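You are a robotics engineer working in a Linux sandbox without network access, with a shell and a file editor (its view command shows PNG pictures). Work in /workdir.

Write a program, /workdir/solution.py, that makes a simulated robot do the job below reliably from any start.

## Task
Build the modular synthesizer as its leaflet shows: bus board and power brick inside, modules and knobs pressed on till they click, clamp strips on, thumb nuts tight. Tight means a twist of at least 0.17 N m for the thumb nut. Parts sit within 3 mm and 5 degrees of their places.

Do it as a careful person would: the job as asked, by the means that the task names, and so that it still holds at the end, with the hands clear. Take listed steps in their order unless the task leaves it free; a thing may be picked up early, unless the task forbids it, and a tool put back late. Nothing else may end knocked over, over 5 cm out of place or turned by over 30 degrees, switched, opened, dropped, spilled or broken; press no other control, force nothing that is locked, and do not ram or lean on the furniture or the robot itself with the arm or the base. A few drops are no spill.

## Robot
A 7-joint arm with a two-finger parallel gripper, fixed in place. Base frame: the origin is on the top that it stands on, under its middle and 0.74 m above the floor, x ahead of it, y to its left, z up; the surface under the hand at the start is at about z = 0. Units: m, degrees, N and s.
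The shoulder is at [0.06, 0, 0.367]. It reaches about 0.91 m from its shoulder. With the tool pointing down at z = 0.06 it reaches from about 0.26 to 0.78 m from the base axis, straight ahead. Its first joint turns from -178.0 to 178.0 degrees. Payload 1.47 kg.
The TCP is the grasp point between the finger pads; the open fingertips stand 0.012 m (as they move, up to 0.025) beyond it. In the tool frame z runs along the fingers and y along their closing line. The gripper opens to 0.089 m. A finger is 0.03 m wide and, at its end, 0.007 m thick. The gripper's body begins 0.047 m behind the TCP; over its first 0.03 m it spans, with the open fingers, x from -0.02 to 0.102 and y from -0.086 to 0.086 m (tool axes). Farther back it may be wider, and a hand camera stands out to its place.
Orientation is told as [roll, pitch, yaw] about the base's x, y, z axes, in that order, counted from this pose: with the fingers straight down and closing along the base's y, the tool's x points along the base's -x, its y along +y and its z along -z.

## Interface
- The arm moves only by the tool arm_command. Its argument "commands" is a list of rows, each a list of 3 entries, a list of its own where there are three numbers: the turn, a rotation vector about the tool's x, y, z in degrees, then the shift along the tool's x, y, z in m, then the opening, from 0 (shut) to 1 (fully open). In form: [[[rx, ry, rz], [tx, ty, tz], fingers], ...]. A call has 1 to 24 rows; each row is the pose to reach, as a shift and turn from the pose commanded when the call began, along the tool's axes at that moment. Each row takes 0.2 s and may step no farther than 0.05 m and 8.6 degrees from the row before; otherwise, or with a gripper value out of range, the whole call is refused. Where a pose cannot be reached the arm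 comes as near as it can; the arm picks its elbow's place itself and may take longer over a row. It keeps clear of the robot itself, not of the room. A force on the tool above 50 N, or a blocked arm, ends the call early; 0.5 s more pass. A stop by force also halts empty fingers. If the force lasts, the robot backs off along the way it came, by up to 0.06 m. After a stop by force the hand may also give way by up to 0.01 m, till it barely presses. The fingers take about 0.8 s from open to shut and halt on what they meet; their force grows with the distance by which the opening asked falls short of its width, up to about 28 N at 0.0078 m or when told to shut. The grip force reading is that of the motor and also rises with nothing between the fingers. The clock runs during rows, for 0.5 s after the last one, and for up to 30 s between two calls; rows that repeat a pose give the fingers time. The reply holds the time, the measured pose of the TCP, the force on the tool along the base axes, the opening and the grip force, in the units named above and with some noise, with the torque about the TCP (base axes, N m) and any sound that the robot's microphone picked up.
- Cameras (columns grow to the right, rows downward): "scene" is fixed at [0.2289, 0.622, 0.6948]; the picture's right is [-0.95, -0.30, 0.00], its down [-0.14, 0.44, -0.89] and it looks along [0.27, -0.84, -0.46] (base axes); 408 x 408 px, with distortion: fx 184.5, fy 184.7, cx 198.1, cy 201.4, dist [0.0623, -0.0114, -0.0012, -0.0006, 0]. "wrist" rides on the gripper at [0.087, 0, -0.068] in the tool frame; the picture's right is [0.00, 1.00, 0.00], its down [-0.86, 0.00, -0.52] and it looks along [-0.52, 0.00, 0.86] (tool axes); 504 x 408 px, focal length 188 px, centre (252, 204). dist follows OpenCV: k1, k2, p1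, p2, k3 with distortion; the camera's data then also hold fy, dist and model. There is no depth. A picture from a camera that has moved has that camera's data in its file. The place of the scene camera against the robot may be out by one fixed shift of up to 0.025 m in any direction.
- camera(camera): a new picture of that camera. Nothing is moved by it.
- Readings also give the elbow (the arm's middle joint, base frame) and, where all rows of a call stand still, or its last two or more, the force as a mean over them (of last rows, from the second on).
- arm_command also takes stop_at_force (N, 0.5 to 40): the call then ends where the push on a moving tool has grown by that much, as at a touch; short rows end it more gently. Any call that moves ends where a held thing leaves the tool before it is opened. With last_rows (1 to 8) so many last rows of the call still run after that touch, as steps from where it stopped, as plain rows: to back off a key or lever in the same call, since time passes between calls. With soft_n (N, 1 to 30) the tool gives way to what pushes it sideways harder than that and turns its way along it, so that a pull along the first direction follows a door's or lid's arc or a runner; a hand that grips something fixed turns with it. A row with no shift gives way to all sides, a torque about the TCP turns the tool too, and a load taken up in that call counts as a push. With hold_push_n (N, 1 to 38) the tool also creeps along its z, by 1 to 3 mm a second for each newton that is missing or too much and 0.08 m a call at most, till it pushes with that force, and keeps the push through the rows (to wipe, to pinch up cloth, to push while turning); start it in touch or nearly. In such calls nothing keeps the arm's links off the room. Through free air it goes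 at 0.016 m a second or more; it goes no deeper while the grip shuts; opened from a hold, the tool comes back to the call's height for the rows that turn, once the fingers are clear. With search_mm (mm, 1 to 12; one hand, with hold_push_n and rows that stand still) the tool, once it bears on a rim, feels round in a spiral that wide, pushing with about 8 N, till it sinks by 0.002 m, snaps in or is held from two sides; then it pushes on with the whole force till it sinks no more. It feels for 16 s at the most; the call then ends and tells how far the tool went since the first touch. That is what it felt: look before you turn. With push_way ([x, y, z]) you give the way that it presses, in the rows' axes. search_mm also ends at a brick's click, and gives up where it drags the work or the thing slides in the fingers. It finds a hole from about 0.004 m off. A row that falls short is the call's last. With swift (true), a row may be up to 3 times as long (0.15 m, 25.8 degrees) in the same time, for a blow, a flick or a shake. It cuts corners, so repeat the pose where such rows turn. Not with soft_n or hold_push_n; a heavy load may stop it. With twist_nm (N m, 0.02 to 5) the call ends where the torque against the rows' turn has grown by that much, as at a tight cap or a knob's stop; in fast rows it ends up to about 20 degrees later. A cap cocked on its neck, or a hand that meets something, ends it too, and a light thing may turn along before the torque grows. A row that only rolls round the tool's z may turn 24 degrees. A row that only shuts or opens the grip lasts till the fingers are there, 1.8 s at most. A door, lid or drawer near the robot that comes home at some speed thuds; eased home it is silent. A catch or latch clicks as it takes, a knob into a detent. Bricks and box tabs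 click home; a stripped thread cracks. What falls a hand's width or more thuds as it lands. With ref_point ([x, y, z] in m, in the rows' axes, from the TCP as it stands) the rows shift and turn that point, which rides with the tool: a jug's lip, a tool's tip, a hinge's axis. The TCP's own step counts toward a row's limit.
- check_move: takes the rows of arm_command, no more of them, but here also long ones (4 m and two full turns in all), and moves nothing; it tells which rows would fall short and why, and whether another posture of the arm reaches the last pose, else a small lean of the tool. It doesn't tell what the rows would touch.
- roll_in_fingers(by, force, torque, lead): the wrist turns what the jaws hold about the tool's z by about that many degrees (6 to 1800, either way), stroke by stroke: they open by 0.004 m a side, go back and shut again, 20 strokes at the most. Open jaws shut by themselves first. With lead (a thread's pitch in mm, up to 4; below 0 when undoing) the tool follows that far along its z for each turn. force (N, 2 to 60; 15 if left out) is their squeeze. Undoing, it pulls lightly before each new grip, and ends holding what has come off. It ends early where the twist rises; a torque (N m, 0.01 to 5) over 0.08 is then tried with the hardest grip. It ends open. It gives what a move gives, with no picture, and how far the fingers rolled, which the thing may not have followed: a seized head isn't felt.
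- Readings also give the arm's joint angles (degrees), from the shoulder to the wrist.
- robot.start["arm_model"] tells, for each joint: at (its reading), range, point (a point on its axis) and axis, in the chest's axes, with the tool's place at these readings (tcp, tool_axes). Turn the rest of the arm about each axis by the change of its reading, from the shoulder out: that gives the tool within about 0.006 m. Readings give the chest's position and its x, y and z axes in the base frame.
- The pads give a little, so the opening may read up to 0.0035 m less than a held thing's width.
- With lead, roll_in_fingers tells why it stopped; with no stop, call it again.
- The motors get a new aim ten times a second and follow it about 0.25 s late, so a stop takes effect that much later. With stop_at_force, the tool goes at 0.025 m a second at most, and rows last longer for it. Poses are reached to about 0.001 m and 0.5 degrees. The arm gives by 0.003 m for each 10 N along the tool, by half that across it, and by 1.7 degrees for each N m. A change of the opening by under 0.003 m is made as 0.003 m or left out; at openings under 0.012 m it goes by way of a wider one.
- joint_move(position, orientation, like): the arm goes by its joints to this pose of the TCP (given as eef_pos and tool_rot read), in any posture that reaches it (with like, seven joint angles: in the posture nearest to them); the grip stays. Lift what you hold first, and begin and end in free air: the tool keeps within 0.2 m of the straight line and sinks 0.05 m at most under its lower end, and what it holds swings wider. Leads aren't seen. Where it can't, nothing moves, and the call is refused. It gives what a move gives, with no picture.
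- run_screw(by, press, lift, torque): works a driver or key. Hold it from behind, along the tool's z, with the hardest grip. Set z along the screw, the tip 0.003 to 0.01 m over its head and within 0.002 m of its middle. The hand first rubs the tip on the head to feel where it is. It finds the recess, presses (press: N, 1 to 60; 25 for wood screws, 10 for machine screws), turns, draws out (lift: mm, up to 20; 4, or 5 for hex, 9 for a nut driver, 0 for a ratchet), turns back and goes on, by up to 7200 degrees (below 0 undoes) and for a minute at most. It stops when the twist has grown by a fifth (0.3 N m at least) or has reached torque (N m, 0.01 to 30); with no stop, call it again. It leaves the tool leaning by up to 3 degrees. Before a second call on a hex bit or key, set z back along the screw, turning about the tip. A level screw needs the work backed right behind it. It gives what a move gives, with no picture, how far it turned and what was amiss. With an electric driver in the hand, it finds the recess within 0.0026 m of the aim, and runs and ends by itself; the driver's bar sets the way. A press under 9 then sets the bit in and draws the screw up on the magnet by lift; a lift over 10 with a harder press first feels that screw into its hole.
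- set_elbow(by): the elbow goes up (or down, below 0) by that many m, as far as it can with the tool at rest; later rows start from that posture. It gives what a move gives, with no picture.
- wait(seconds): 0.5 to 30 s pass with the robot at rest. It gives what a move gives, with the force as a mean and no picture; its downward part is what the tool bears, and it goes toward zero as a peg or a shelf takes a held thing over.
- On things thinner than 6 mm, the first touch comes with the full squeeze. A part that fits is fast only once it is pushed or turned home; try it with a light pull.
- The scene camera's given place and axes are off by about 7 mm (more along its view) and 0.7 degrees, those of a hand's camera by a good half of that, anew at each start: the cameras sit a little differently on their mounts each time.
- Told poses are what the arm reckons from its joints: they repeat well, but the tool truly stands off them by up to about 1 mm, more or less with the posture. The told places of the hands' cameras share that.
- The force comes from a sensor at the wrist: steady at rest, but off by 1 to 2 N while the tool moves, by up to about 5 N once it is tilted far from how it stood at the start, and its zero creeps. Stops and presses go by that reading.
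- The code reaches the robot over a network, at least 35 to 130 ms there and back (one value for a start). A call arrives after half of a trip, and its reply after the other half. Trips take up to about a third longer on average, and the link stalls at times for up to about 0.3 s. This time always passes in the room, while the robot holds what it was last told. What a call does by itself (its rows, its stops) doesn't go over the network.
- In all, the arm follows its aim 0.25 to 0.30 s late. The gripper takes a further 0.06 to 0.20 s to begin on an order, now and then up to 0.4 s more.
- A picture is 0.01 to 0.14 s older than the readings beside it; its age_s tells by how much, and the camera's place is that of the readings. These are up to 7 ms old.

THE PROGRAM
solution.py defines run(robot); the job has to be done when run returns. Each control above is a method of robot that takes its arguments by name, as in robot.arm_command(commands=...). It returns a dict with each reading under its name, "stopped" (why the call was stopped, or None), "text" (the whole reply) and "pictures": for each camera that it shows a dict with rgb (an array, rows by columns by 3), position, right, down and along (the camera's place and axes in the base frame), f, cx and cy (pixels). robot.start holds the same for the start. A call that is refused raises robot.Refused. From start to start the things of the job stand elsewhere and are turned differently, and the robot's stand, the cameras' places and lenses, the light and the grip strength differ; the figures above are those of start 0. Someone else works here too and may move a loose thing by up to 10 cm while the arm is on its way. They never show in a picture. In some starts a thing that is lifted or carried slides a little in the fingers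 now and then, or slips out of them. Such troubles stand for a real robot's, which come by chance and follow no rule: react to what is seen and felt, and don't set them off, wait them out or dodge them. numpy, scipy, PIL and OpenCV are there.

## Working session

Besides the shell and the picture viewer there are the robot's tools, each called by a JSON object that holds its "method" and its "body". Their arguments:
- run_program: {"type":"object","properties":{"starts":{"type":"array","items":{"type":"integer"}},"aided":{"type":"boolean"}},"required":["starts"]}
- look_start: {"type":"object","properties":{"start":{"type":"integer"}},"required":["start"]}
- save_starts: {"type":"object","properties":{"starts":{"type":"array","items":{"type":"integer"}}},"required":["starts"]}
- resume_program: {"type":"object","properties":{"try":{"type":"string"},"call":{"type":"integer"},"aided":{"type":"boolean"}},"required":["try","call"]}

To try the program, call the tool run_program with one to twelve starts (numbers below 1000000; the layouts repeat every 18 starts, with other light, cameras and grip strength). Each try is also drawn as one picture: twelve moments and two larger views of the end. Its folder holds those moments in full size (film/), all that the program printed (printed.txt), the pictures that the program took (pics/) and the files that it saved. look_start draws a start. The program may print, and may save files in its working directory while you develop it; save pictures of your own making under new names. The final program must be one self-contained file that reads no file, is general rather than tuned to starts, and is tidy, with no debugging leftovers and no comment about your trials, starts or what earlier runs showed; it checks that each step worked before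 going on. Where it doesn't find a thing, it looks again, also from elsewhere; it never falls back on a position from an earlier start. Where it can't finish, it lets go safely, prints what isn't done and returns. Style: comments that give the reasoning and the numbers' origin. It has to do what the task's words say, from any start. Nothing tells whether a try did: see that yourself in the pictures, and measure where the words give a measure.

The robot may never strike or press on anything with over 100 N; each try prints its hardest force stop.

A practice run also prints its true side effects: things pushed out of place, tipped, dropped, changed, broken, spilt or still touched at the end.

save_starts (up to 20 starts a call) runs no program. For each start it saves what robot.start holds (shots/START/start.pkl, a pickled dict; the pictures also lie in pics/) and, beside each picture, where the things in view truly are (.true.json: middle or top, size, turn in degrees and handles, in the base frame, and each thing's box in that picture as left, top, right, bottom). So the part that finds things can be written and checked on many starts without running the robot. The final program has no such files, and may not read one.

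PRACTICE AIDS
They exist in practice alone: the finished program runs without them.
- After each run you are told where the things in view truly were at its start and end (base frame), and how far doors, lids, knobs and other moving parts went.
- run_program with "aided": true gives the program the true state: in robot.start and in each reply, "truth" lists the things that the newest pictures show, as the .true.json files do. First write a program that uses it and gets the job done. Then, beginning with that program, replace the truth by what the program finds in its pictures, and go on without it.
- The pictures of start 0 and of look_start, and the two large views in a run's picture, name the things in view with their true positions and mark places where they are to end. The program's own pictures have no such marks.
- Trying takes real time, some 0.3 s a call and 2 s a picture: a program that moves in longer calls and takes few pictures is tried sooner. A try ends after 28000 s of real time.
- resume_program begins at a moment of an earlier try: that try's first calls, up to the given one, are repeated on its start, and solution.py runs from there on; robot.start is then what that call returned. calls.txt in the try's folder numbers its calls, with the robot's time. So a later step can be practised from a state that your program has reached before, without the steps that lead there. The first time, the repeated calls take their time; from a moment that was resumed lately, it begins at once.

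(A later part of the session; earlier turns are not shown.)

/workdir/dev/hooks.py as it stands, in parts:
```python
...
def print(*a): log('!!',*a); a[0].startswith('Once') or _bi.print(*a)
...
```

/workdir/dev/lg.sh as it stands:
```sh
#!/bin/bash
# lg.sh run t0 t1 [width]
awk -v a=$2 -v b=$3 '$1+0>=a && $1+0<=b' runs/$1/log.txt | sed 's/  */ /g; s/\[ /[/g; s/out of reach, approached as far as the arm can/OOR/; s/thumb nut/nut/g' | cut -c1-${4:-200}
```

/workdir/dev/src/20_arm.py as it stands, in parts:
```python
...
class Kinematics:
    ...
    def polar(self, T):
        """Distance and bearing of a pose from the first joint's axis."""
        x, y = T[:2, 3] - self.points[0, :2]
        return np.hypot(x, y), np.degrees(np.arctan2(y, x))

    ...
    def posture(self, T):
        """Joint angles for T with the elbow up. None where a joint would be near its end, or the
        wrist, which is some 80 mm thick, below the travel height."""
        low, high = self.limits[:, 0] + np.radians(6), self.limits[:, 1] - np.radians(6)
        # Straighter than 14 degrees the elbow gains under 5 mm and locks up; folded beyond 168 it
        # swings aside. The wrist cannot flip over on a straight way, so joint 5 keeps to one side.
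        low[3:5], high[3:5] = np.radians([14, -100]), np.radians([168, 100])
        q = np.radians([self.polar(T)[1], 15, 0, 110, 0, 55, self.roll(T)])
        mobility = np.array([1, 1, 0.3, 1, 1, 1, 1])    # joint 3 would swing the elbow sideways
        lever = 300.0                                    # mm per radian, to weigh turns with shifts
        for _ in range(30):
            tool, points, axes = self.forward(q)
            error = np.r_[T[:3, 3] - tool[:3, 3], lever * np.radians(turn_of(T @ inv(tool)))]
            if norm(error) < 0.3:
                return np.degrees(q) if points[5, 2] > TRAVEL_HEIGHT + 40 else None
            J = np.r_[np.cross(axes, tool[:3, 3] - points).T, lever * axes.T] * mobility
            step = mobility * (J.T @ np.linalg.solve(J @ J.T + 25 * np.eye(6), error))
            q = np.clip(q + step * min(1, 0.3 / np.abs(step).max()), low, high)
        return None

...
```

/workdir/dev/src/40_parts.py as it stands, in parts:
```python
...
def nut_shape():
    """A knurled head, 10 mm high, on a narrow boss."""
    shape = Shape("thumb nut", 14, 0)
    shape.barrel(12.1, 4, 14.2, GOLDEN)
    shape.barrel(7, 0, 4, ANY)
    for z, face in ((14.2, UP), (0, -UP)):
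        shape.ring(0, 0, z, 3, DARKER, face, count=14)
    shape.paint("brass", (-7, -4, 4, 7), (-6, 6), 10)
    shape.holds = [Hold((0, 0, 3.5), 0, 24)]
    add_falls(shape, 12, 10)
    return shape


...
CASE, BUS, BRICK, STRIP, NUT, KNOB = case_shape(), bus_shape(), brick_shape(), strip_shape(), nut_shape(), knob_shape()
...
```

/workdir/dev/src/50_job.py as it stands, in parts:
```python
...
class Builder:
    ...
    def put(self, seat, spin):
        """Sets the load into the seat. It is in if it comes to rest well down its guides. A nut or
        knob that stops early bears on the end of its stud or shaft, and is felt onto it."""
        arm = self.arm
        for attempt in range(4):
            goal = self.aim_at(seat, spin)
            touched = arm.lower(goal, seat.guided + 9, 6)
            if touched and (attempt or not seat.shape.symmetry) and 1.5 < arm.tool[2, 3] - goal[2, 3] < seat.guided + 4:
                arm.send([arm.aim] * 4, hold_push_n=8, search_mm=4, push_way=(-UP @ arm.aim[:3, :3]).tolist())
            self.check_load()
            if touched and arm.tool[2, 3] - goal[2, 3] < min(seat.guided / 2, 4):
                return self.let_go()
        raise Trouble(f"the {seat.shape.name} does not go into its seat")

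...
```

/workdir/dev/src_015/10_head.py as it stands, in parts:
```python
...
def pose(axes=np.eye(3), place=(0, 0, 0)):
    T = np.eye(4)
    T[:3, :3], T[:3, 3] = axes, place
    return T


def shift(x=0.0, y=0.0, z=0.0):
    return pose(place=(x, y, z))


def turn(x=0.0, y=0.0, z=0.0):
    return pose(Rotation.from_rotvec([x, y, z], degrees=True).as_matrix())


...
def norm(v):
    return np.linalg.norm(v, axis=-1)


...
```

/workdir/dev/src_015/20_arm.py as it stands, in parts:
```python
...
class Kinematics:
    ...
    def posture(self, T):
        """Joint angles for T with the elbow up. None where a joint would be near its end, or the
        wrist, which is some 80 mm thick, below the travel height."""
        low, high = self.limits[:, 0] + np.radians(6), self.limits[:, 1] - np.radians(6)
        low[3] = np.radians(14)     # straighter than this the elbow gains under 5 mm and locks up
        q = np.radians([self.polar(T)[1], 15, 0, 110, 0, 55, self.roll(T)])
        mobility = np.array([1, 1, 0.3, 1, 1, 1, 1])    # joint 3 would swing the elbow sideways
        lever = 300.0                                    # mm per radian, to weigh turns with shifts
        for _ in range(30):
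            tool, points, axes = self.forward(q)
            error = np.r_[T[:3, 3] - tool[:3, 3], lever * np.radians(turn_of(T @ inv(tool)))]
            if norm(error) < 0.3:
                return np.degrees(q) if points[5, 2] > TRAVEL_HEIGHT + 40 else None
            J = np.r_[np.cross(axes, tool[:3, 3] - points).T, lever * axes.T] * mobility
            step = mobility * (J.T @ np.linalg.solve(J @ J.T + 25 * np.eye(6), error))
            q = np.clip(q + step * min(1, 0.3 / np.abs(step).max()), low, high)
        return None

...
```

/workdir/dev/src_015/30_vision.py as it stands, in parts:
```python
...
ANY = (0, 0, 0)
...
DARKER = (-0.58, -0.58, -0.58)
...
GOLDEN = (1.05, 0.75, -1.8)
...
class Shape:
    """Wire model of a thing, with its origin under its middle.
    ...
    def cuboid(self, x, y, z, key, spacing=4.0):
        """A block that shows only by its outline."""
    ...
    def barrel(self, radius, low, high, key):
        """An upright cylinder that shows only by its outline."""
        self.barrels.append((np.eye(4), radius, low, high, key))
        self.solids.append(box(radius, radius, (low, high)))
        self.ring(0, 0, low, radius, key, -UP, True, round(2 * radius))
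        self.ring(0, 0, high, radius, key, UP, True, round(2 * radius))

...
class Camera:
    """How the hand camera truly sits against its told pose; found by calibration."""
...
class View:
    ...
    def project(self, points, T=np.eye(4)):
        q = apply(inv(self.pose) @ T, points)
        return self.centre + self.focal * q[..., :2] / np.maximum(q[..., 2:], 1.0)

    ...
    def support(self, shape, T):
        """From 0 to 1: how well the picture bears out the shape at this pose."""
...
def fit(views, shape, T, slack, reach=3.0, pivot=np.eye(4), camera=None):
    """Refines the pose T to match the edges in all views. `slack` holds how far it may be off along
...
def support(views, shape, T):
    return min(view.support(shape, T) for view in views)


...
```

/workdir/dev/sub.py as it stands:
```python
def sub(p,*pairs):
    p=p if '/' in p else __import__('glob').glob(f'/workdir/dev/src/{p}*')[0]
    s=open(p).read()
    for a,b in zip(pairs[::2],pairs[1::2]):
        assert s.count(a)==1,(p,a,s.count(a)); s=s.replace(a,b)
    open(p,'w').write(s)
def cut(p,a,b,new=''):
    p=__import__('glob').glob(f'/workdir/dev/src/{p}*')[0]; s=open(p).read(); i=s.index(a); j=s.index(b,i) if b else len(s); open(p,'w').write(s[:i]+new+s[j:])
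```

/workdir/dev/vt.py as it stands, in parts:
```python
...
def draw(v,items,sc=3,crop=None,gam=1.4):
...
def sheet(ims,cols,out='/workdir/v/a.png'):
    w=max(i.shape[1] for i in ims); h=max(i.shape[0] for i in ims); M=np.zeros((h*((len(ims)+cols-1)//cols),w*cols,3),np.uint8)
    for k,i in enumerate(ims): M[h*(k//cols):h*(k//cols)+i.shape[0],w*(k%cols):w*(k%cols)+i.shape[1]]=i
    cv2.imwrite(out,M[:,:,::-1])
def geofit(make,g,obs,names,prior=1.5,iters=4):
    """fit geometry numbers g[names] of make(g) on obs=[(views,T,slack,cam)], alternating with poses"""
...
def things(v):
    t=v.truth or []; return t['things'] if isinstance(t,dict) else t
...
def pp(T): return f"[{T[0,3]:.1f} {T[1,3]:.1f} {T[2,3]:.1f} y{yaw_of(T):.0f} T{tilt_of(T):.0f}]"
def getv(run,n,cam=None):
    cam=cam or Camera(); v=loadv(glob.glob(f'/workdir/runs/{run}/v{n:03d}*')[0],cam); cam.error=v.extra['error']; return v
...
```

```bash
cd /workdir && cat > /tmp/e3.py <<'EOF'
exec(open('/workdir/dev/sub.py').read())
cut('20','        # Straighter than 14 degrees','        q = np.radians([self.polar(T)[1], 15','''        low[3] = np.radians(14)     # straighter than this the elbow gains under 5 mm and locks up
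        low[4], high[4] = np.radians([-95, 95])     # the wrist cannot flip over on a straight way
''')
EOF
python3 /tmp/e3.py; time python3 /tmp/p2.py
```

```text
0 [ 474. -163.] [309. -33.] 6 b0 p0 r18 b10 y0 g25:PARK w39:PARK c0 c0 t0 t10 t18 t18 k10 k10 k0 k0 k10 k0 k10
1 [ 474. -163.] [301. -31.] 6 b0 p0 r18 b10 y0 g25:PARK w39:PARK c0 c0 t0 t10 t18 t18 k10 k10 k0 k0 k10 k0 k10
2 [ 440. -121.] [274.   2.] 6 b0 p0 r10 b0 y0 g10 w32:PARK c0 c0 t18 t18 t18 t25 k10 k10 k10 k0 k10 k0 k10
3 [ 474. -163.] [308. -35.] 6 b0 p18 r18 b10 y0 g25:PARK w39:PARK c0 c0 t0 t10 t18 t18 k10 k10 k0 k0 k10 k0 k10
4 [ 220. -350.] [ 195. -142.] 5 b0 p0 r0 b0 y0 g10 w25:PARK c0 c0 t18 t18 t25 t25 k10 k10 k10 k0 k10 k0 k10
5 [ 474. -163.] [294. -40.] 5 b0 p0 r18 b0 y0 g25:PARK w39:PARK c0 c0 t0 t10 t18 t18 k10 k10 k0 k0 k10 k0 k10
6 [ 470. -155.] [309. -33.] 6 b0 p0 r18 b10 y0 g25:PARK w39:PARK c0 c0 t0 t10 t18 t18 k10 k10 k0 k0 k10 k0 k10
7 [ 220. -350.] [ 195. -142.] 5 b0 p0 r0 b0 y0 g10 w18:PARK c0 c0 t18 t18 t25 t25 k10 k10 k10 k0 k10 k0 k10
8 [ 220. -400.] [ 167. -191.] 6 b0 p0 r10 b0 y0 g18 w39:PARK c0 c0 t10t t18 t18 t25t k10 k10 k10 k0 k10 k0 k10
9 [ 474. -155.] [309. -33.] 6 b0 p0 r18 b10 y0 g25:PARK w39:PARK c0 c0 t0 t10 t18 t18 k10 k10 k0 k0 k10 k0 k10
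10 [ 226. -339.] [ 195. -142.] 5 b0 p25t r0 b0 y0 g10 w18:PARK c0 c0 t18 t18 t25 t25 k10 k10 k10 k0 k10 k0 k10
11 [ 467. -150.] [309. -33.] 6 b0 p0 r18 b10 y0 g25:PARK w39:PARK c0t c0 t0 t10 t18 t18 k10 k10 k0 k0 k10 k0 k10
12 [ 220. -350.] [ 195. -142.] 5 b0 p0 r0 b0 y0 g10 w18:PARK c0 c0 t18 t18 t25 t25 k10 k10 k10 k0 k10 k0 k10
13 [ 474. -163.] [296. -39.] 6 b0 p0 r18 b10 y0 g25:PARK w39:PARK c0 c0 t0 t10 t18 t18 k10 k10 k0 k0 k10 k0 k10
14 [ 220. -350.] [ 195. -142.] 5 b0 p0 r0 b0 y0 g10 w18:PARK c0 c0 t18 t18 t25 t25 k10 k10 k10 k0 k10 k0 k10
15 [ 474. -163.] [299. -43.] 6 b0 p0 r18 b10 y0 g25:PARK w39:PARK c0 c0 t0 t10 t18 t18 k10 k10 k0 k0 k10 k0 k10
16 [ 474. -163.] [309. -33.] 6 b0 p0 r18 b10 y0 g25:PARK w39:PARK c0 c0 t0 t10 t18 t18 k10 k10 k0 k0 k10 k0 k10
17 [ 474. -163.] [309. -33.] 6 b0 p0 r18 b10 y0 g25:PARK w39:PARK c0 c0 t0 t10 t18 t18 k10 k10 k0 k0 k10 k0 k10
real	1m39.016s
user	1m37.867s
sys	0m0.185s
```

```bash
cd /workdir && for r in 015_start36 015_start37 015_start42 015_start43; do echo $r; grep -a -B2 "search=" runs/$r/log.txt | grep -a "lowered\|search=" | sed 's/  */ /g; s/F \[.*\] the tool went since the first touch//; s/stopped in row 4: it sank and bears again, or is held from two sides/SANK/' | paste - - | cut -c1-200; done; dev/lg.sh 015_start36 535 572 220
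```

```text
015_start36
 794.7 lowered True off [ 0.01 -0.23 2.88]	 808.1 #262 arm_4 hold_p=8 search=4 [120.6 58.7 83.8 y179.7 T0.7] : [0.0007, -0.0012, -0.0119] | SANK
015_start37
 538.8 lowered True off [-0.63 0.11 2.07]	 545.7 #206 arm_4 hold_p=8 search=4 [123.2 -56.3 96.3 y-135.7 T10.8] : [-0.0009, -0.0004, -0.0003] | SANK
 955.8 lowered True off [ 0.44 -0.4 3.69]	 967.1 #251 arm_4 hold_p=8 search=4 [-122.1 -59.9 93.5 y-135.2 T19.0] : [-0.0019, 0.0016, -0.0049] | SANK
1261.5 lowered True off [-0.47 -0.12 6.31]	1269.7 #331 arm_4 hold_p=8 search=4 [0.7 -31.9 81.5 y-89.3 T1.2] : [-0.0009, -0.0006, 0.0002] | SANK
1340.5 lowered True off [ 0. -0.13 6.87]	1349.5 #370 arm_4 hold_p=8 search=4 [41.7 33.2 82.4 y-89.4 T0.5] : [-0.0009, -0.0003, 0.0002] | SANK
1384.2 lowered True off [1.19 0.1 8.44]	1388.7 #389 arm_4 hold_p=8 search=4 [82.2 31.2 84.8 y89.9 T10.1] : [-0.0007, 0.0014, -0.0083] | SANK
015_start42
 338.1 lowered True off [ 0.05 -0.19 21.62]	 342.0 #174 arm_4 hold_p=8 search=4 [-20.0 -57.7 77.1 y-179.5 T1.7] : [-0.0018, 0.0008, -0.0051] | SANK
 368.6 lowered True off [-0.21 0.15 3.18]	 386.0 #189 arm_4 hold_p=8 search=4 [-122.5 60.0 89.8 y179.6 T0.5] : [-0.0018, -0.0015, -0.0016]
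 566.8 lowered True off [-0.76 0.19 2.35]	 584.0 #210 arm_4 hold_p=8 search=4 [124.1 -55.2 93.3 y-135.4 T10.9] : [-0.0017, -0.0006, -0.0012]
 761.7 lowered True off [0.01 0.2 3.59]	 769.5 #231 arm_4 hold_p=8 search=4 [120.6 59.8 94.0 y-179.3 T10.1] : [-0.0015, -0.0016, -0.003] | SANK
 957.0 lowered True off [-0.9 -0.91 3.19]	 964.9 #255 arm_4 hold_p=8 search=4 [-124.1 -59.8 94.3 y-135.1 T18.8] : [0.0002, 0.0004, -0.0039] | SANK
1254.6 lowered True off [ 0.24 -0.26 6.42]	1264.0 #330 arm_4 hold_p=8 search=4 [-0.1 -32.2 82.7 y-89.3 T0.7] : [-0.0011, -0.0005, 0.0001] | SANK
1340.3 lowered True off [-0.03 -0.22 6.78]	1348.4 #371 arm_4 hold_p=8 search=4 [40.8 34.7 82.4 y-89.4 T1.1] : [-0.0009, -0.0006, 0.0002] | SANK
1381.1 lowered True off [ 0.29 -0.08 7.05]	1390.7 #389 arm_4 hold_p=8 search=4 [82.3 31.3 84.4 y89.0 T9.3] : [-0.0013, 0.001, 0.0003] | SANK
015_start43
 406.0 lowered True off [ 0.29 -0.2 3.98]	 414.2 #204 arm_4 hold_p=8 search=4 [-124.5 58.0 94.4 y179.9 T25.6] : [-0.0003, 0.0023, -0.0047] | SANK
 598.9 lowered True off [-0.04 -0.1 4.48]	 609.3 #225 arm_4 hold_p=8 search=4 [121.8 -57.8 94.9 y179.2 T17.3] : [-0.0003, 0.0034, -0.0043] | SANK
 791.2 lowered True off [ 0.24 -0.26 3.76]	 799.9 #246 arm_4 hold_p=8 search=4 [120.7 59.0 98.8 y-179.6 T25.2] : [-0.0013, 0.0031, -0.0043] | SANK
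 990.7 lowered True off [-0.76 -0.44 4.3 ]	1003.2 #280 arm_4 hold_p=8 search=4 [-124.4 -59.2 95.7 y179.0 T25.5] : [0.0015, 0.0026, -0.0044] | SANK
1229.1 lowered True off [ 0.4 -0.07 5.94]	1247.3 #327 arm_4 hold_p=8 search=4 [-81.2 31.0 84.9 y88.3 T9.4] : [-0.0004, 0.0008, 0.0]
1285.7 lowered True off [-0.22 0. 1.62]	1293.0 #348 arm_4 hold_p=8 search=4 [-41.4 33.7 82.6 y-89.3 T0.7] : [-0.0011, -0.0001, 0.0001] | SANK
1365.5 lowered True off [-0.01 -0.14 2. ]	1372.5 #388 arm_4 hold_p=8 search=4 [-0.5 34.3 82.1 y-89.4 T1.0] : [-0.0012, 0.0004, 0.0002] | SANK
 542.7 #201 roll0 [-121.9 58.7 87.4 y160.9 T0.9] F [0.0, 0.0, -0.2] w 36.8 [-19 37 -14 110 16 36 21] fingers rolled: 182.0 | strokes: 4 | stopped: the twist at the wrist rose to the torque asked for
 543.7 #202 arm_2 [-121.7 59.2 119.7 y161.0 T0.9] F [0.0, 0.0, -0.2] w 32.1 [-18 32 -16 110 15 39 22] 
 543.7 #203 v60 tighten
 543.7 case True 0.82 [475.6 -162.8 0.2 y134.3]
 543.7 sits nut True 0.72 [-0.6 0.4 -0.0 y0.0]
 543.7 === done nut [-122. 58. 58.] real 709 cpu 27
 543.7 === install nut [122. -58. 58.] real 709 cpu 27
 547.7 #204 arm_15 [350.3 13.6 96.2 y176.8 T15.1] F [-0.2, 0.0, 0.1] w 32.1 [21 -9 3 174 7 30 66] 
 547.7 #205 v61 locate
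 547.7 confirm thu True 9 [0.75, 0.82] [310.1 31.2 -0.3 y-134.3] moved [1.9 0. ]
 547.7 take thu tool on part [1.4 -0.0 30.6 y-0.0 T10.0] open 34 tool [237.5 36.3 30.6 y-60.0 T10.0]
 551.3 #206 arm_9 [303.2 33.2 61.5 y166.1 T10.0] F [0.1, 0.5, 0.1] w 34.9 [3 3 15 175 65 10 13] 
 551.3 #207 v62 take
 551.3 confirm thu True 61 [0.22, 0.78] [313.0 29.2 -0.3 y165.7] moved [3.5 0. ]
 554.5 #208 arm_10 [312.2 29.8 30.4 y165.6 T9.9] F [-0.1, 0.1, 0.8] w 34.9 [3 18 18 165 100 4 -20] stopped in row 10: TOUCH
 555.3 #209 arm_1 [312.0 29.6 32.5 y165.6 T9.9] F [-0.2, 0.3, -0.1] w 34.9 [3 17 18 166 98 5 -18] 
 556.7 #210 arm_2 [312.0 29.7 32.5 y165.6 T9.9] F [-0.2, 0.3, -0.1] w 23.7 [3 17 18 166 98 5 -18] 
 560.0 #211 arm_13 [120.7 -57.3 120.1 y179.7 T10.1] F [-0.1, 0.3, -0.4] w 23.7 [3 11 -10 141 14 36 26] 
 560.0 #212 v63 aim_at
 560.0 load nut [0.43, 0.64] [-0.22 -0.04 -0.93] [0. -0. -0.]
 560.0 case True 0.74 [473.4 -164.1 -0.0 y134.2]
 563.2 #213 arm_12 [120.3 -58.7 96.1 y179.7 T10.1] F [-0.2, 0.2, 0.4] w 23.7 [2 16 -9 141 16 32 24] stopped in row 11: TOUCH
 563.2 lowered True off [0.86 0.21 0.92]
 564.4 #214 arm_2 [120.0 -57.7 96.2 y179.7 T10.1] F [0.1, 0.3, 0.2] w 28.8 [2 16 -9 141 16 32 24] 
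 565.4 #215 arm_2 [115.3 -58.2 128.3 y179.7 T10.1] F [0.0, 0.3, -0.3] w 28.8 [3 10 -11 141 13 38 26] 
 565.4 #216 v64 bring nut tilt 52 [112.8 -55.0 69.0 y47.8]
 565.4 case True 0.74 [473.5 -163.8 -0.2 y134.2]
 567.9 #217 arm_8 [160.2 -23.6 147.8 y-139.5] F [0.2, -0.1, -0.2] w 28.8 [3 -7 -10 160 -2 27 1] 
 567.9 #218 v65 sits nut tilt 52 [112.8 -54.6 69.0 y47.8]
 567.9 case True 0.8 [473.3 -164.2 -0.2 y134.1]
 571.2 #219 arm_12 [139.8 5.7 136.3 y-93.6 T15.2] F [0.0, -0.1, -0.1] w 28.8 [6 -7 -21 172 -3 0 -52] 
 571.2 #220 v66 sits nut tilt 52 [112.8 -54.6 69.5 y47.9]
 571.2 case True 0.78 [473.4 -164.2 -0.1 y134.3]
 571.2 sits nut False 0.29 [-3.8 -1.1 -0.2 y0.0]
 571.2 !! Once more: the nut is not seen in its seat.
```

```bash
cd /workdir && cat /tmp/b3.py; echo -------; cat /tmp/b4.py
```

```text
exec(open('/workdir/dev/vt.py').read())
import collections
R=collections.defaultdict(list); d0=pickle.load(open('shots/0/start.pkl','rb'))
SH={s.shape.name:s.shape for s in SEATS}
for run in sorted(glob.glob('runs/015_*')):
    for f in sorted(glob.glob(run+'/v*aim_at.pkl')):
        cam=Camera(); v=loadv(f,cam); cam.error=v.extra['error']; e=v.extra; name,P=e['load']; S=SH[name]
        if S not in (NUT,KNOB): continue
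        B=Builder(type('R',(),dict(start=d0))); sc=B.scene; sc.camera=cam; sc.bench=e['case']; sc.case=Thing(CASE,e['case']); sc.set_built([SEATS[k] for k in e['built']])
        B.arm.tool=e['tool']; B.arm.width=e['width']; B.arm.load=Thing(S,P)
        c=[np.array(x['centre'])*1000 for x in things(v) if 'centre' in x and x['name'].endswith(name.split()[-1])]
        before=apply(e['tool']@P,S.height/2*UP); c=[p for p in c if norm(p-before)<12]
        if not c: continue
        w=B.measure_load(v); sc.track_case(w); after=apply(e['tool']@B.arm.load.pose,S.height/2*UP)
        C=[x for x in things(v) if 'case' in x['name']][0]; CT=shift(*np.array(C['centre'][:2])*1000)@turn(z=C['yaw'])
        seat=min((s for s in SEATS if s.shape is S),key=lambda s:norm((sc.seat_pose(s)[:3,3]-after)[:2]))
        u=unit(np.r_[e['tool'][:2,0],0]); A=np.array([u,np.cross(UP,u),UP])
        R[name].append(np.r_[A@(before-c[0]),A@(after-c[0]),A@(sc.seat_pose(seat)[:3,3]-apply(CT,seat.place)),A@(e['tool'][:3,3]-c[0]),int(run[-2:])])
for k,A in R.items():
    A=np.array(A); print(k,len(A),'before/after/seat/tcp'); print(np.median(A,0)[:-1]); print(A.std(0)[:-1]); D=A[:,3:6]-A[:,6:9]; print('rel',D.mean(0),D.std(0))
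    for s in np.unique(A[:,-1]): print('  ',int(s),A[A[:,-1]==s].mean(0)[:9])
-------
exec(open('/workdir/dev/vt.py').read())
obs=[]
for f in sorted(glob.glob('runs/015_*/v*take.pkl')+glob.glob('runs/011_*/v*take.pkl')+glob.glob('runs/015_*/v*aim_at.pkl')):
    cam=Camera(); v=loadv(f,cam); cam.error=v.extra['error']; e=v.extra
    tip=apply(e['tool'],(0,0,55 if v.tag=='take' else 24))
    c=[np.array(x['centre'])*1000 for x in things(v) if x['name']=='thumb nut' and x['tilt']<3] if 0 else [np.array(x['centre'])*1000 for x in things(v) if x['name']=='thumb nut' and x.get('tilt',0)<3]
    c=[p for p in c if norm(p-tip)<14]
    if c: obs.append((v,shift(*c[0])@shift(z=-7)))
def var(top=None,low=4,key=GOLDEN,r=12.1,hole=True):
    s=Shape('n',14,0); s.barrel(r,low,14.2,key); s.barrel(7,0,4,ANY)
    if hole:
        for z,face in ((14.2,UP),(0,-UP)): s.ring(0,0,z,3,DARKER,face,count=14)
    if top: s.ring(0,0,14.2,top[0],top[1],count=24)
    s.paint("brass", (-7, -4, 4, 7), (-6, 6), 10); return s
for name,S in (('base',var()),('nohole',var(hole=False)),('any11.8',var((11.8,ANY))),('br11.8',var((11.8,BRIGHTER))),('any11.2',var((11.2,ANY))),('low5',var(low=5)),('low6',var(low=6)),('low6any',var((11.8,ANY),6))):
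    o=name.ljust(8)
    for tag in ('take','aim_at'):
        E=[]
        for v,T in obs:
            if v.tag!=tag: continue
            F=fit([v],S,T,(3,3,.01,.01,.01,.01),3); u=unit(np.r_[v.extra['tool'][:2,0],0]); d=(F-T)[:3,3]; E.append((d@u,d@np.cross(UP,u),v.support(S,F)))
        E=np.array(E); o+=f' {tag} {len(E)} {E.mean(0)} {E.std(0)}'
    print(o)
```

```bash
cd /workdir && cp /tmp/b3.py /tmp/b4.py dev/ && python3 /tmp/b3.py | grep -v '^   '; python3 - <<'EOF'
exec(open('/workdir/dev/sub.py').read())
sub('40','''    """A knurled head, 10 mm high, on a narrow boss."""''','''    """A knurled head, 9 mm high, on a narrow boss."""''','shape.barrel(12.1, 4, 14.2, GOLDEN)','shape.barrel(12.1, 5.3, 14.2, GOLDEN)','shape.barrel(7, 0, 4, ANY)','shape.barrel(7, 0, 5.3, ANY)')
EOF
python3 /tmp/b3.py
```

```text
thumb nut 37 before/after/seat/tcp
[-0.8   0.08  0.09 -0.84 -0.02  0.14  0.44  0.16  0.2   0.4   0.1  24.  ]
[1.39 0.39 1.32 1.31 0.42 1.07 0.87 0.73 0.53 1.78 0.41 1.68]
rel [-1.31 -0.04 -0.11] [1.59 0.73 1.21]
knob 16 before/after/seat/tcp
[-0.42  0.14  0.1  -0.54  0.22 -0.09 -0.09  0.45  0.37 -1.38  0.2  22.2 ]
[0.55 0.45 0.35 0.41 0.61 0.38 0.64 0.5  0.27 1.08 0.47 1.11]
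rel [-0.45 -0.06 -0.43] [0.67 0.42 0.47]
thumb nut 37 before/after/seat/tcp
[-0.8   0.08  0.09 -0.7  -0.01  0.03  0.41  0.16  0.16  0.4   0.1  24.  ]
[1.39 0.39 1.32 1.35 0.44 0.96 0.85 0.73 0.52 1.78 0.41 1.68]
rel [-1.07 -0.02 -0.32] [1.59 0.71 1.06]
   36 [-1.6  -0.02 -0.56 -1.46 -0.08 -0.83  1.    0.05  0.27]
   37 [0.36 0.67 1.02 0.55 0.48 0.95 1.26 0.32 0.46]
   42 [-0.54 -0.12 -0.25 -0.78 -0.38 -0.17 -0.31  0.19  0.06]
   43 [-1.62  0.23  0.85 -1.73  0.14 -0.    0.01  0.16  0.4 ]
   45 [-0.63  0.25 -0.   -0.64  0.35 -0.16  0.27  0.19 -0.02]
   47 [ 0.04  0.09  0.08 -0.11 -0.11  0.12  0.44  0.04  0.47]
   49 [-1.25 -0.11 -0.3  -0.91 -0.38 -0.42  0.21 -1.   -0.01]
   52 [-0.62  0.5  -0.05 -0.65  0.27 -0.01 -0.09  0.67  0.04]
   53 [-1.45  0.07 -0.08 -1.32  0.18 -0.12 -0.57  0.04  0.39]
knob 16 before/after/seat/tcp
[-0.42  0.14  0.1  -0.54  0.22 -0.09 -0.13  0.43  0.33 -1.38  0.2  22.2 ]
[0.55 0.45 0.35 0.41 0.61 0.38 0.66 0.51 0.28 1.08 0.47 1.11]
rel [-0.43 -0.03 -0.39] [0.7  0.44 0.49]
   37 [-0.09  0.1   0.1  -0.42 -0.02  0.19  0.03 -0.08  0.87]
   42 [-0.48  0.1   0.16 -0.33 -0.08  0.09 -0.42  0.28  0.16]
   43 [-0.83  0.29  0.1  -0.62  0.76  0.04 -0.59  0.81  0.33]
   45 [-0.89  0.14  0.25 -0.65  0.13  0.18  0.35  0.09  0.47]
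   47 [-0.11 -0.29 -0.55 -0.81 -0.23 -0.36 -0.53  0.07  0.42]
   49 [ 0.03  0.64  0.25 -0.36  0.54  0.36 -0.53  0.23  0.18]
   52 [-0.55 -0.24  0.35 -0.58 -0.37 -0.28  0.21 -0.28  0.3 ]
   53 [-1.18  0.63 -0.1  -0.78  1.06 -0.17  0.4   0.87  0.4 ]
```

```bash
cd /workdir && python3 - <<'EOF'
exec(open('/workdir/dev/sub.py').read())
sub('50','''        knob that stops early bears on the end of its stud or shaft, and is felt onto it."""''','''        knob that stops early bears on the end of its stud or shaft, and is felt onto it. A nut has
        so short a way down its stud that the height alone does not tell, so it is always felt."""''',
'''            if touched and (attempt or not seat.shape.symmetry) and 1.5 < arm.tool[2, 3] - goal[2, 3] < seat.guided + 4:
''','''            early = arm.tool[2, 3] - goal[2, 3]
            doubtful = seat.shape is NUT or early > 1.5 and (attempt or seat.shape is KNOB)
            if touched and doubtful and early < seat.guided + 5:
''')
EOF
cat > /tmp/m1.py <<'EOF'
exec(open('/workdir/dev/vt.py').read())
ims=[]
for run,ns in (('012_start8',range(35,60)),('015_start51',range(27,40))):
    k=0
    for n in ns:
        try: v=getv(run,n)
        except IndexError: continue
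        t=[x for x in things(v) if x['name']=='yellow module']
        if not t: continue
        c=np.array(t[0]['centre'])*1000; d=norm(c-v.pose[:3,3]); print(run,n,v.tag,round(d),t[0] if k==0 else '')
        k+=1
        if d<235 and len(ims)<(4 if run[2]=='2' else 6):
            sc=d/40; im=cv2.resize((255*(v.image/255)**(1/1.4)).astype(np.uint8),None,fx=sc,fy=sc,interpolation=cv2.INTER_CUBIC)
            ims.append(cv2.getRectSubPix(im,(660,560),tuple(map(float,v.project(c)*sc))))
sheet(ims,3)
EOF
python3 /tmp/m1.py
```

```text
Traceback (most recent call last):
  File "/tmp/m1.py", line 15, in <module>
    sheet(ims,3)
    ~~~~~^^^^^^^
  File "<string>", line 25, in sheet
ValueError: max() iterable argument is empty
```

View /workdir/v/a.png

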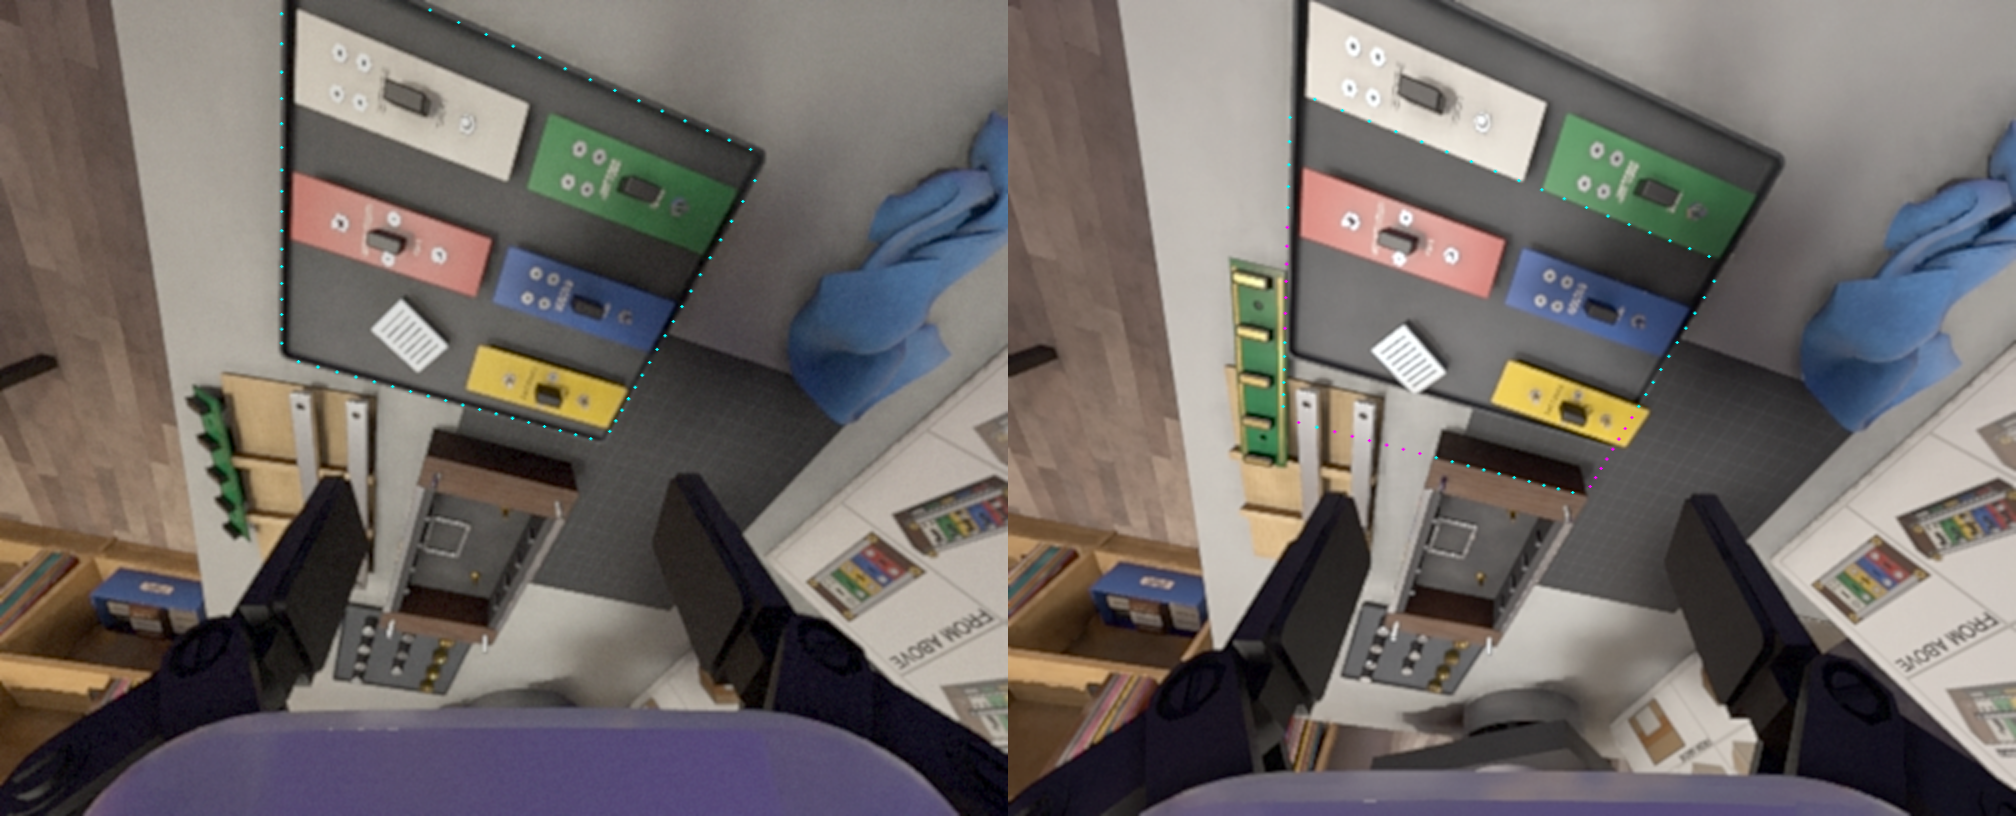

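```bash
cd /workdir && python3 - <<'EOF'
exec(open('/workdir/dev/vt.py').read())
v=getv('012_start8',38)
for x in things(v):
    if 'modul' in x['name']: print(x)
EOF
sed -i "s/x\['name'\]=='yellow module'/x['name'].startswith('yellow')/" /tmp/m1.py; python3 /tmp/m1.py | cut -c1-300
```

```text
{'name': 'red oscillator module', 'centre': [0.22, -0.482, 0.05], 'size': [0.04, 0.129, 0.044], 'yaw': 90.0, 'tilt': 0, 'foot_top_z': [0.028, 0.072]}
{'name': 'blue filter module', 'centre': [0.22, -0.441, 0.05], 'size': [0.04, 0.129, 0.044], 'yaw': 90.0, 'tilt': 0, 'foot_top_z': [0.028, 0.072]}
{'name': 'yellow envelope module', 'centre': [0.223, -0.623, 0.024], 'size': [0.04, 0.129, 0.044], 'yaw': 101.0, 'tilt': 79, 'foot_top_z': [0.0, 0.048]}
{'name': 'white mixer module', 'centre': [0.358, -0.773, 0.026], 'size': [0.04, 0.129, 0.044], 'yaw': 90.0, 'tilt': 0, 'foot_top_z': [0.004, 0.048]}
{'name': 'green delay module', 'centre': [0.216, -0.771, 0.026], 'size': [0.04, 0.129, 0.044], 'yaw': 90.0, 'tilt': 0, 'foot_top_z': [0.004, 0.048]}
012_start8 35 locate 152 {'name': 'yellow envelope module', 'centre': [0.213, -0.608, 0.026], 'size': [0.04, 0.129, 0.044], 'yaw': 102.0, 'tilt': 0, 'foot_top_z': [0.004, 0.048]}
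012_start8 36 take 161 
012_start8 37 locate 195 
012_start8 38 survey 312 
012_start8 39 survey 453 
012_start8 40 survey 530 
012_start8 41 survey 354 
012_start8 42 survey 417 
012_start8 43 survey 521 
012_start8 44 survey 611 
012_start8 45 survey 370 
012_start8 46 survey 356 
012_start8 47 locate 309 
012_start8 48 survey 312 
012_start8 49 survey 453 
012_start8 50 survey 530 
012_start8 51 survey 354 
012_start8 52 survey 417 
012_start8 53 survey 520 
012_start8 54 survey 610 
012_start8 55 survey 370 
012_start8 56 survey 356 
012_start8 57 survey 312 
012_start8 58 survey 453 
012_start8 59 survey 530 
015_start51 27 locate 154 {'name': 'yellow envelope module', 'centre': [0.605, -0.331, 0.026], 'size': [0.04, 0.129, 0.044], 'yaw': 132.0, 'tilt': 0, 'foot_top_z': [0.004, 0.048]}
015_start51 28 take 154 
015_start51 29 locate 239 
015_start51 30 locate 145 
015_start51 31 locate 230 
015_start51 32 locate 143 
015_start51 33 locate 231 
015_start51 34 survey 311 
015_start51 35 survey 434 
015_start51 36 survey 470 
015_start51 37 survey 320 
015_start51 38 survey 421 
015_start51 39 survey 326 
```

View /workdir/v/a.png

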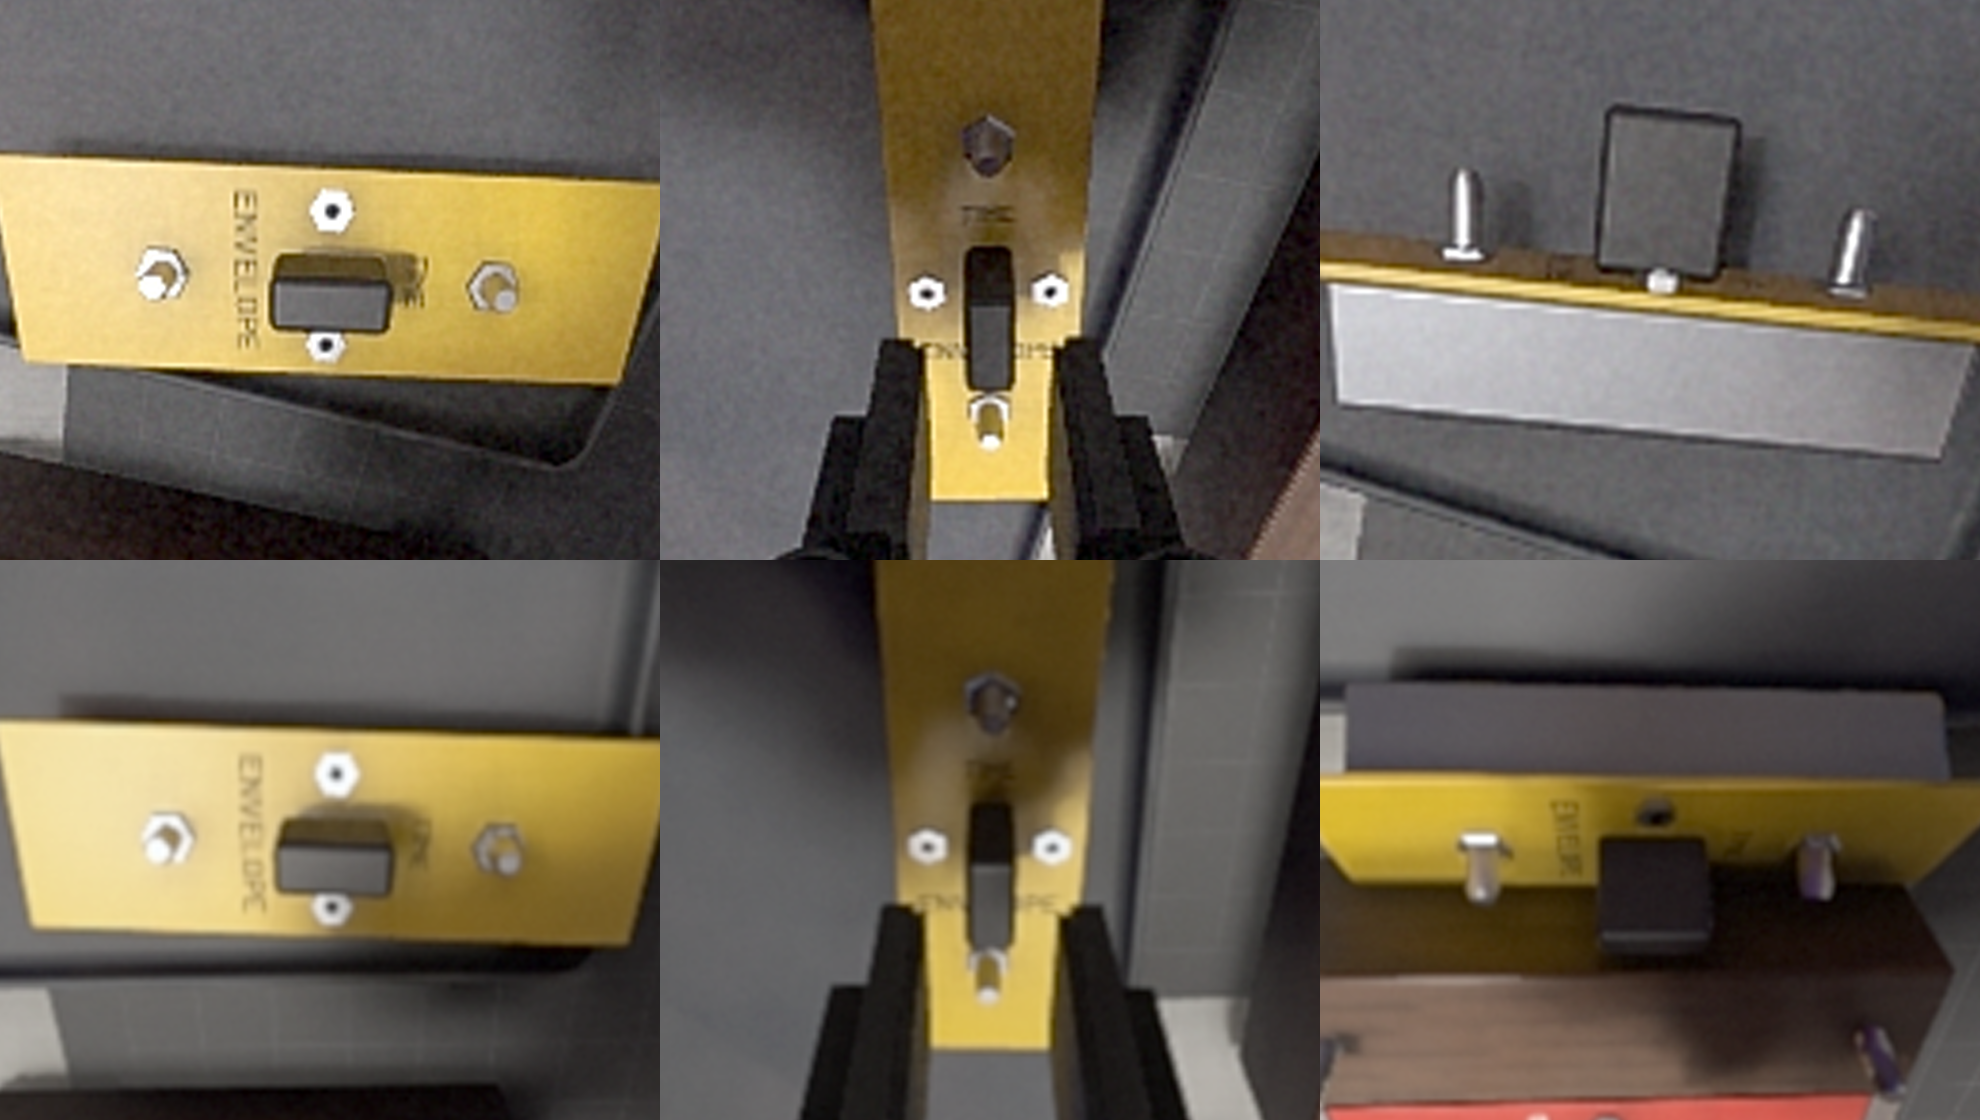

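```bash
cd /workdir && cat > /tmp/m2.py <<'EOF'
exec(open('/workdir/dev/vt.py').read())
def make(g):
    s=Shape('m',22,360)
    s.cuboid(20,64.3,(20,22.2),ANY); s.cuboid(g['bx'],g['by'],(g['bz'],20),ANY); s.cuboid(4.7,10.2,(22,44),DARKER,3); return s
g=dict(bx=16,by=55,bz=0); obs=[]; ims=[]
for run,ns in (('012_start8',(37,38,41)),('015_start51',(29,30,31,32))):
    cam=Camera(); vs=[getv(run,n,cam) for n in ns]; t=[x for x in things(vs[0]) if x['name'].startswith('yellow')][0]; print(t)
    c=[shift(*np.array(t['centre'])*1000)@turn(z=t['yaw'])@turn(y=s*t['tilt'])@shift(z=-22) for s in (1,-1)]
    c=[fit(vs,make(g),T,(3,3,3,3,3,3),4) for T in c]; T=max(c,key=lambda T:support(vs,make(g),T)); obs.append((vs,T,(3,3,3,3,3,3),None))
g=geofit(make,g,obs,['bx','by','bz'],3); print(g)
for vs,T,_,_ in obs:
    print(pp(T),[round(v.support(make(g),T),2) for v in vs]); ims+=[draw(v,[(make(g),T)],3,(480,400)) for v in vs[:3]]
sheet(ims,3)
EOF
python3 /tmp/m2.py
```

```text
{'name': 'yellow envelope module', 'centre': [0.223, -0.623, 0.024], 'size': [0.04, 0.129, 0.044], 'yaw': 101.0, 'tilt': 79, 'foot_top_z': [0.0, 0.048]}
{'name': 'yellow envelope module', 'centre': [0.578, -0.28, 0.028], 'size': [0.04, 0.129, 0.044], 'yaw': 135.0, 'tilt': 35, 'foot_top_z': [-0.001, 0.058]}
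{'bx': 16.07, 'by': 54.38, 'bz': -0.15}
[226.7 -642.5 33.3 y101 T84] [0.0, 0.0, 0.0]
[587.2 -289.1 11.2 y135 T35] [np.float64(0.79), np.float64(0.7), np.float64(0.82), np.float64(0.74)]
```

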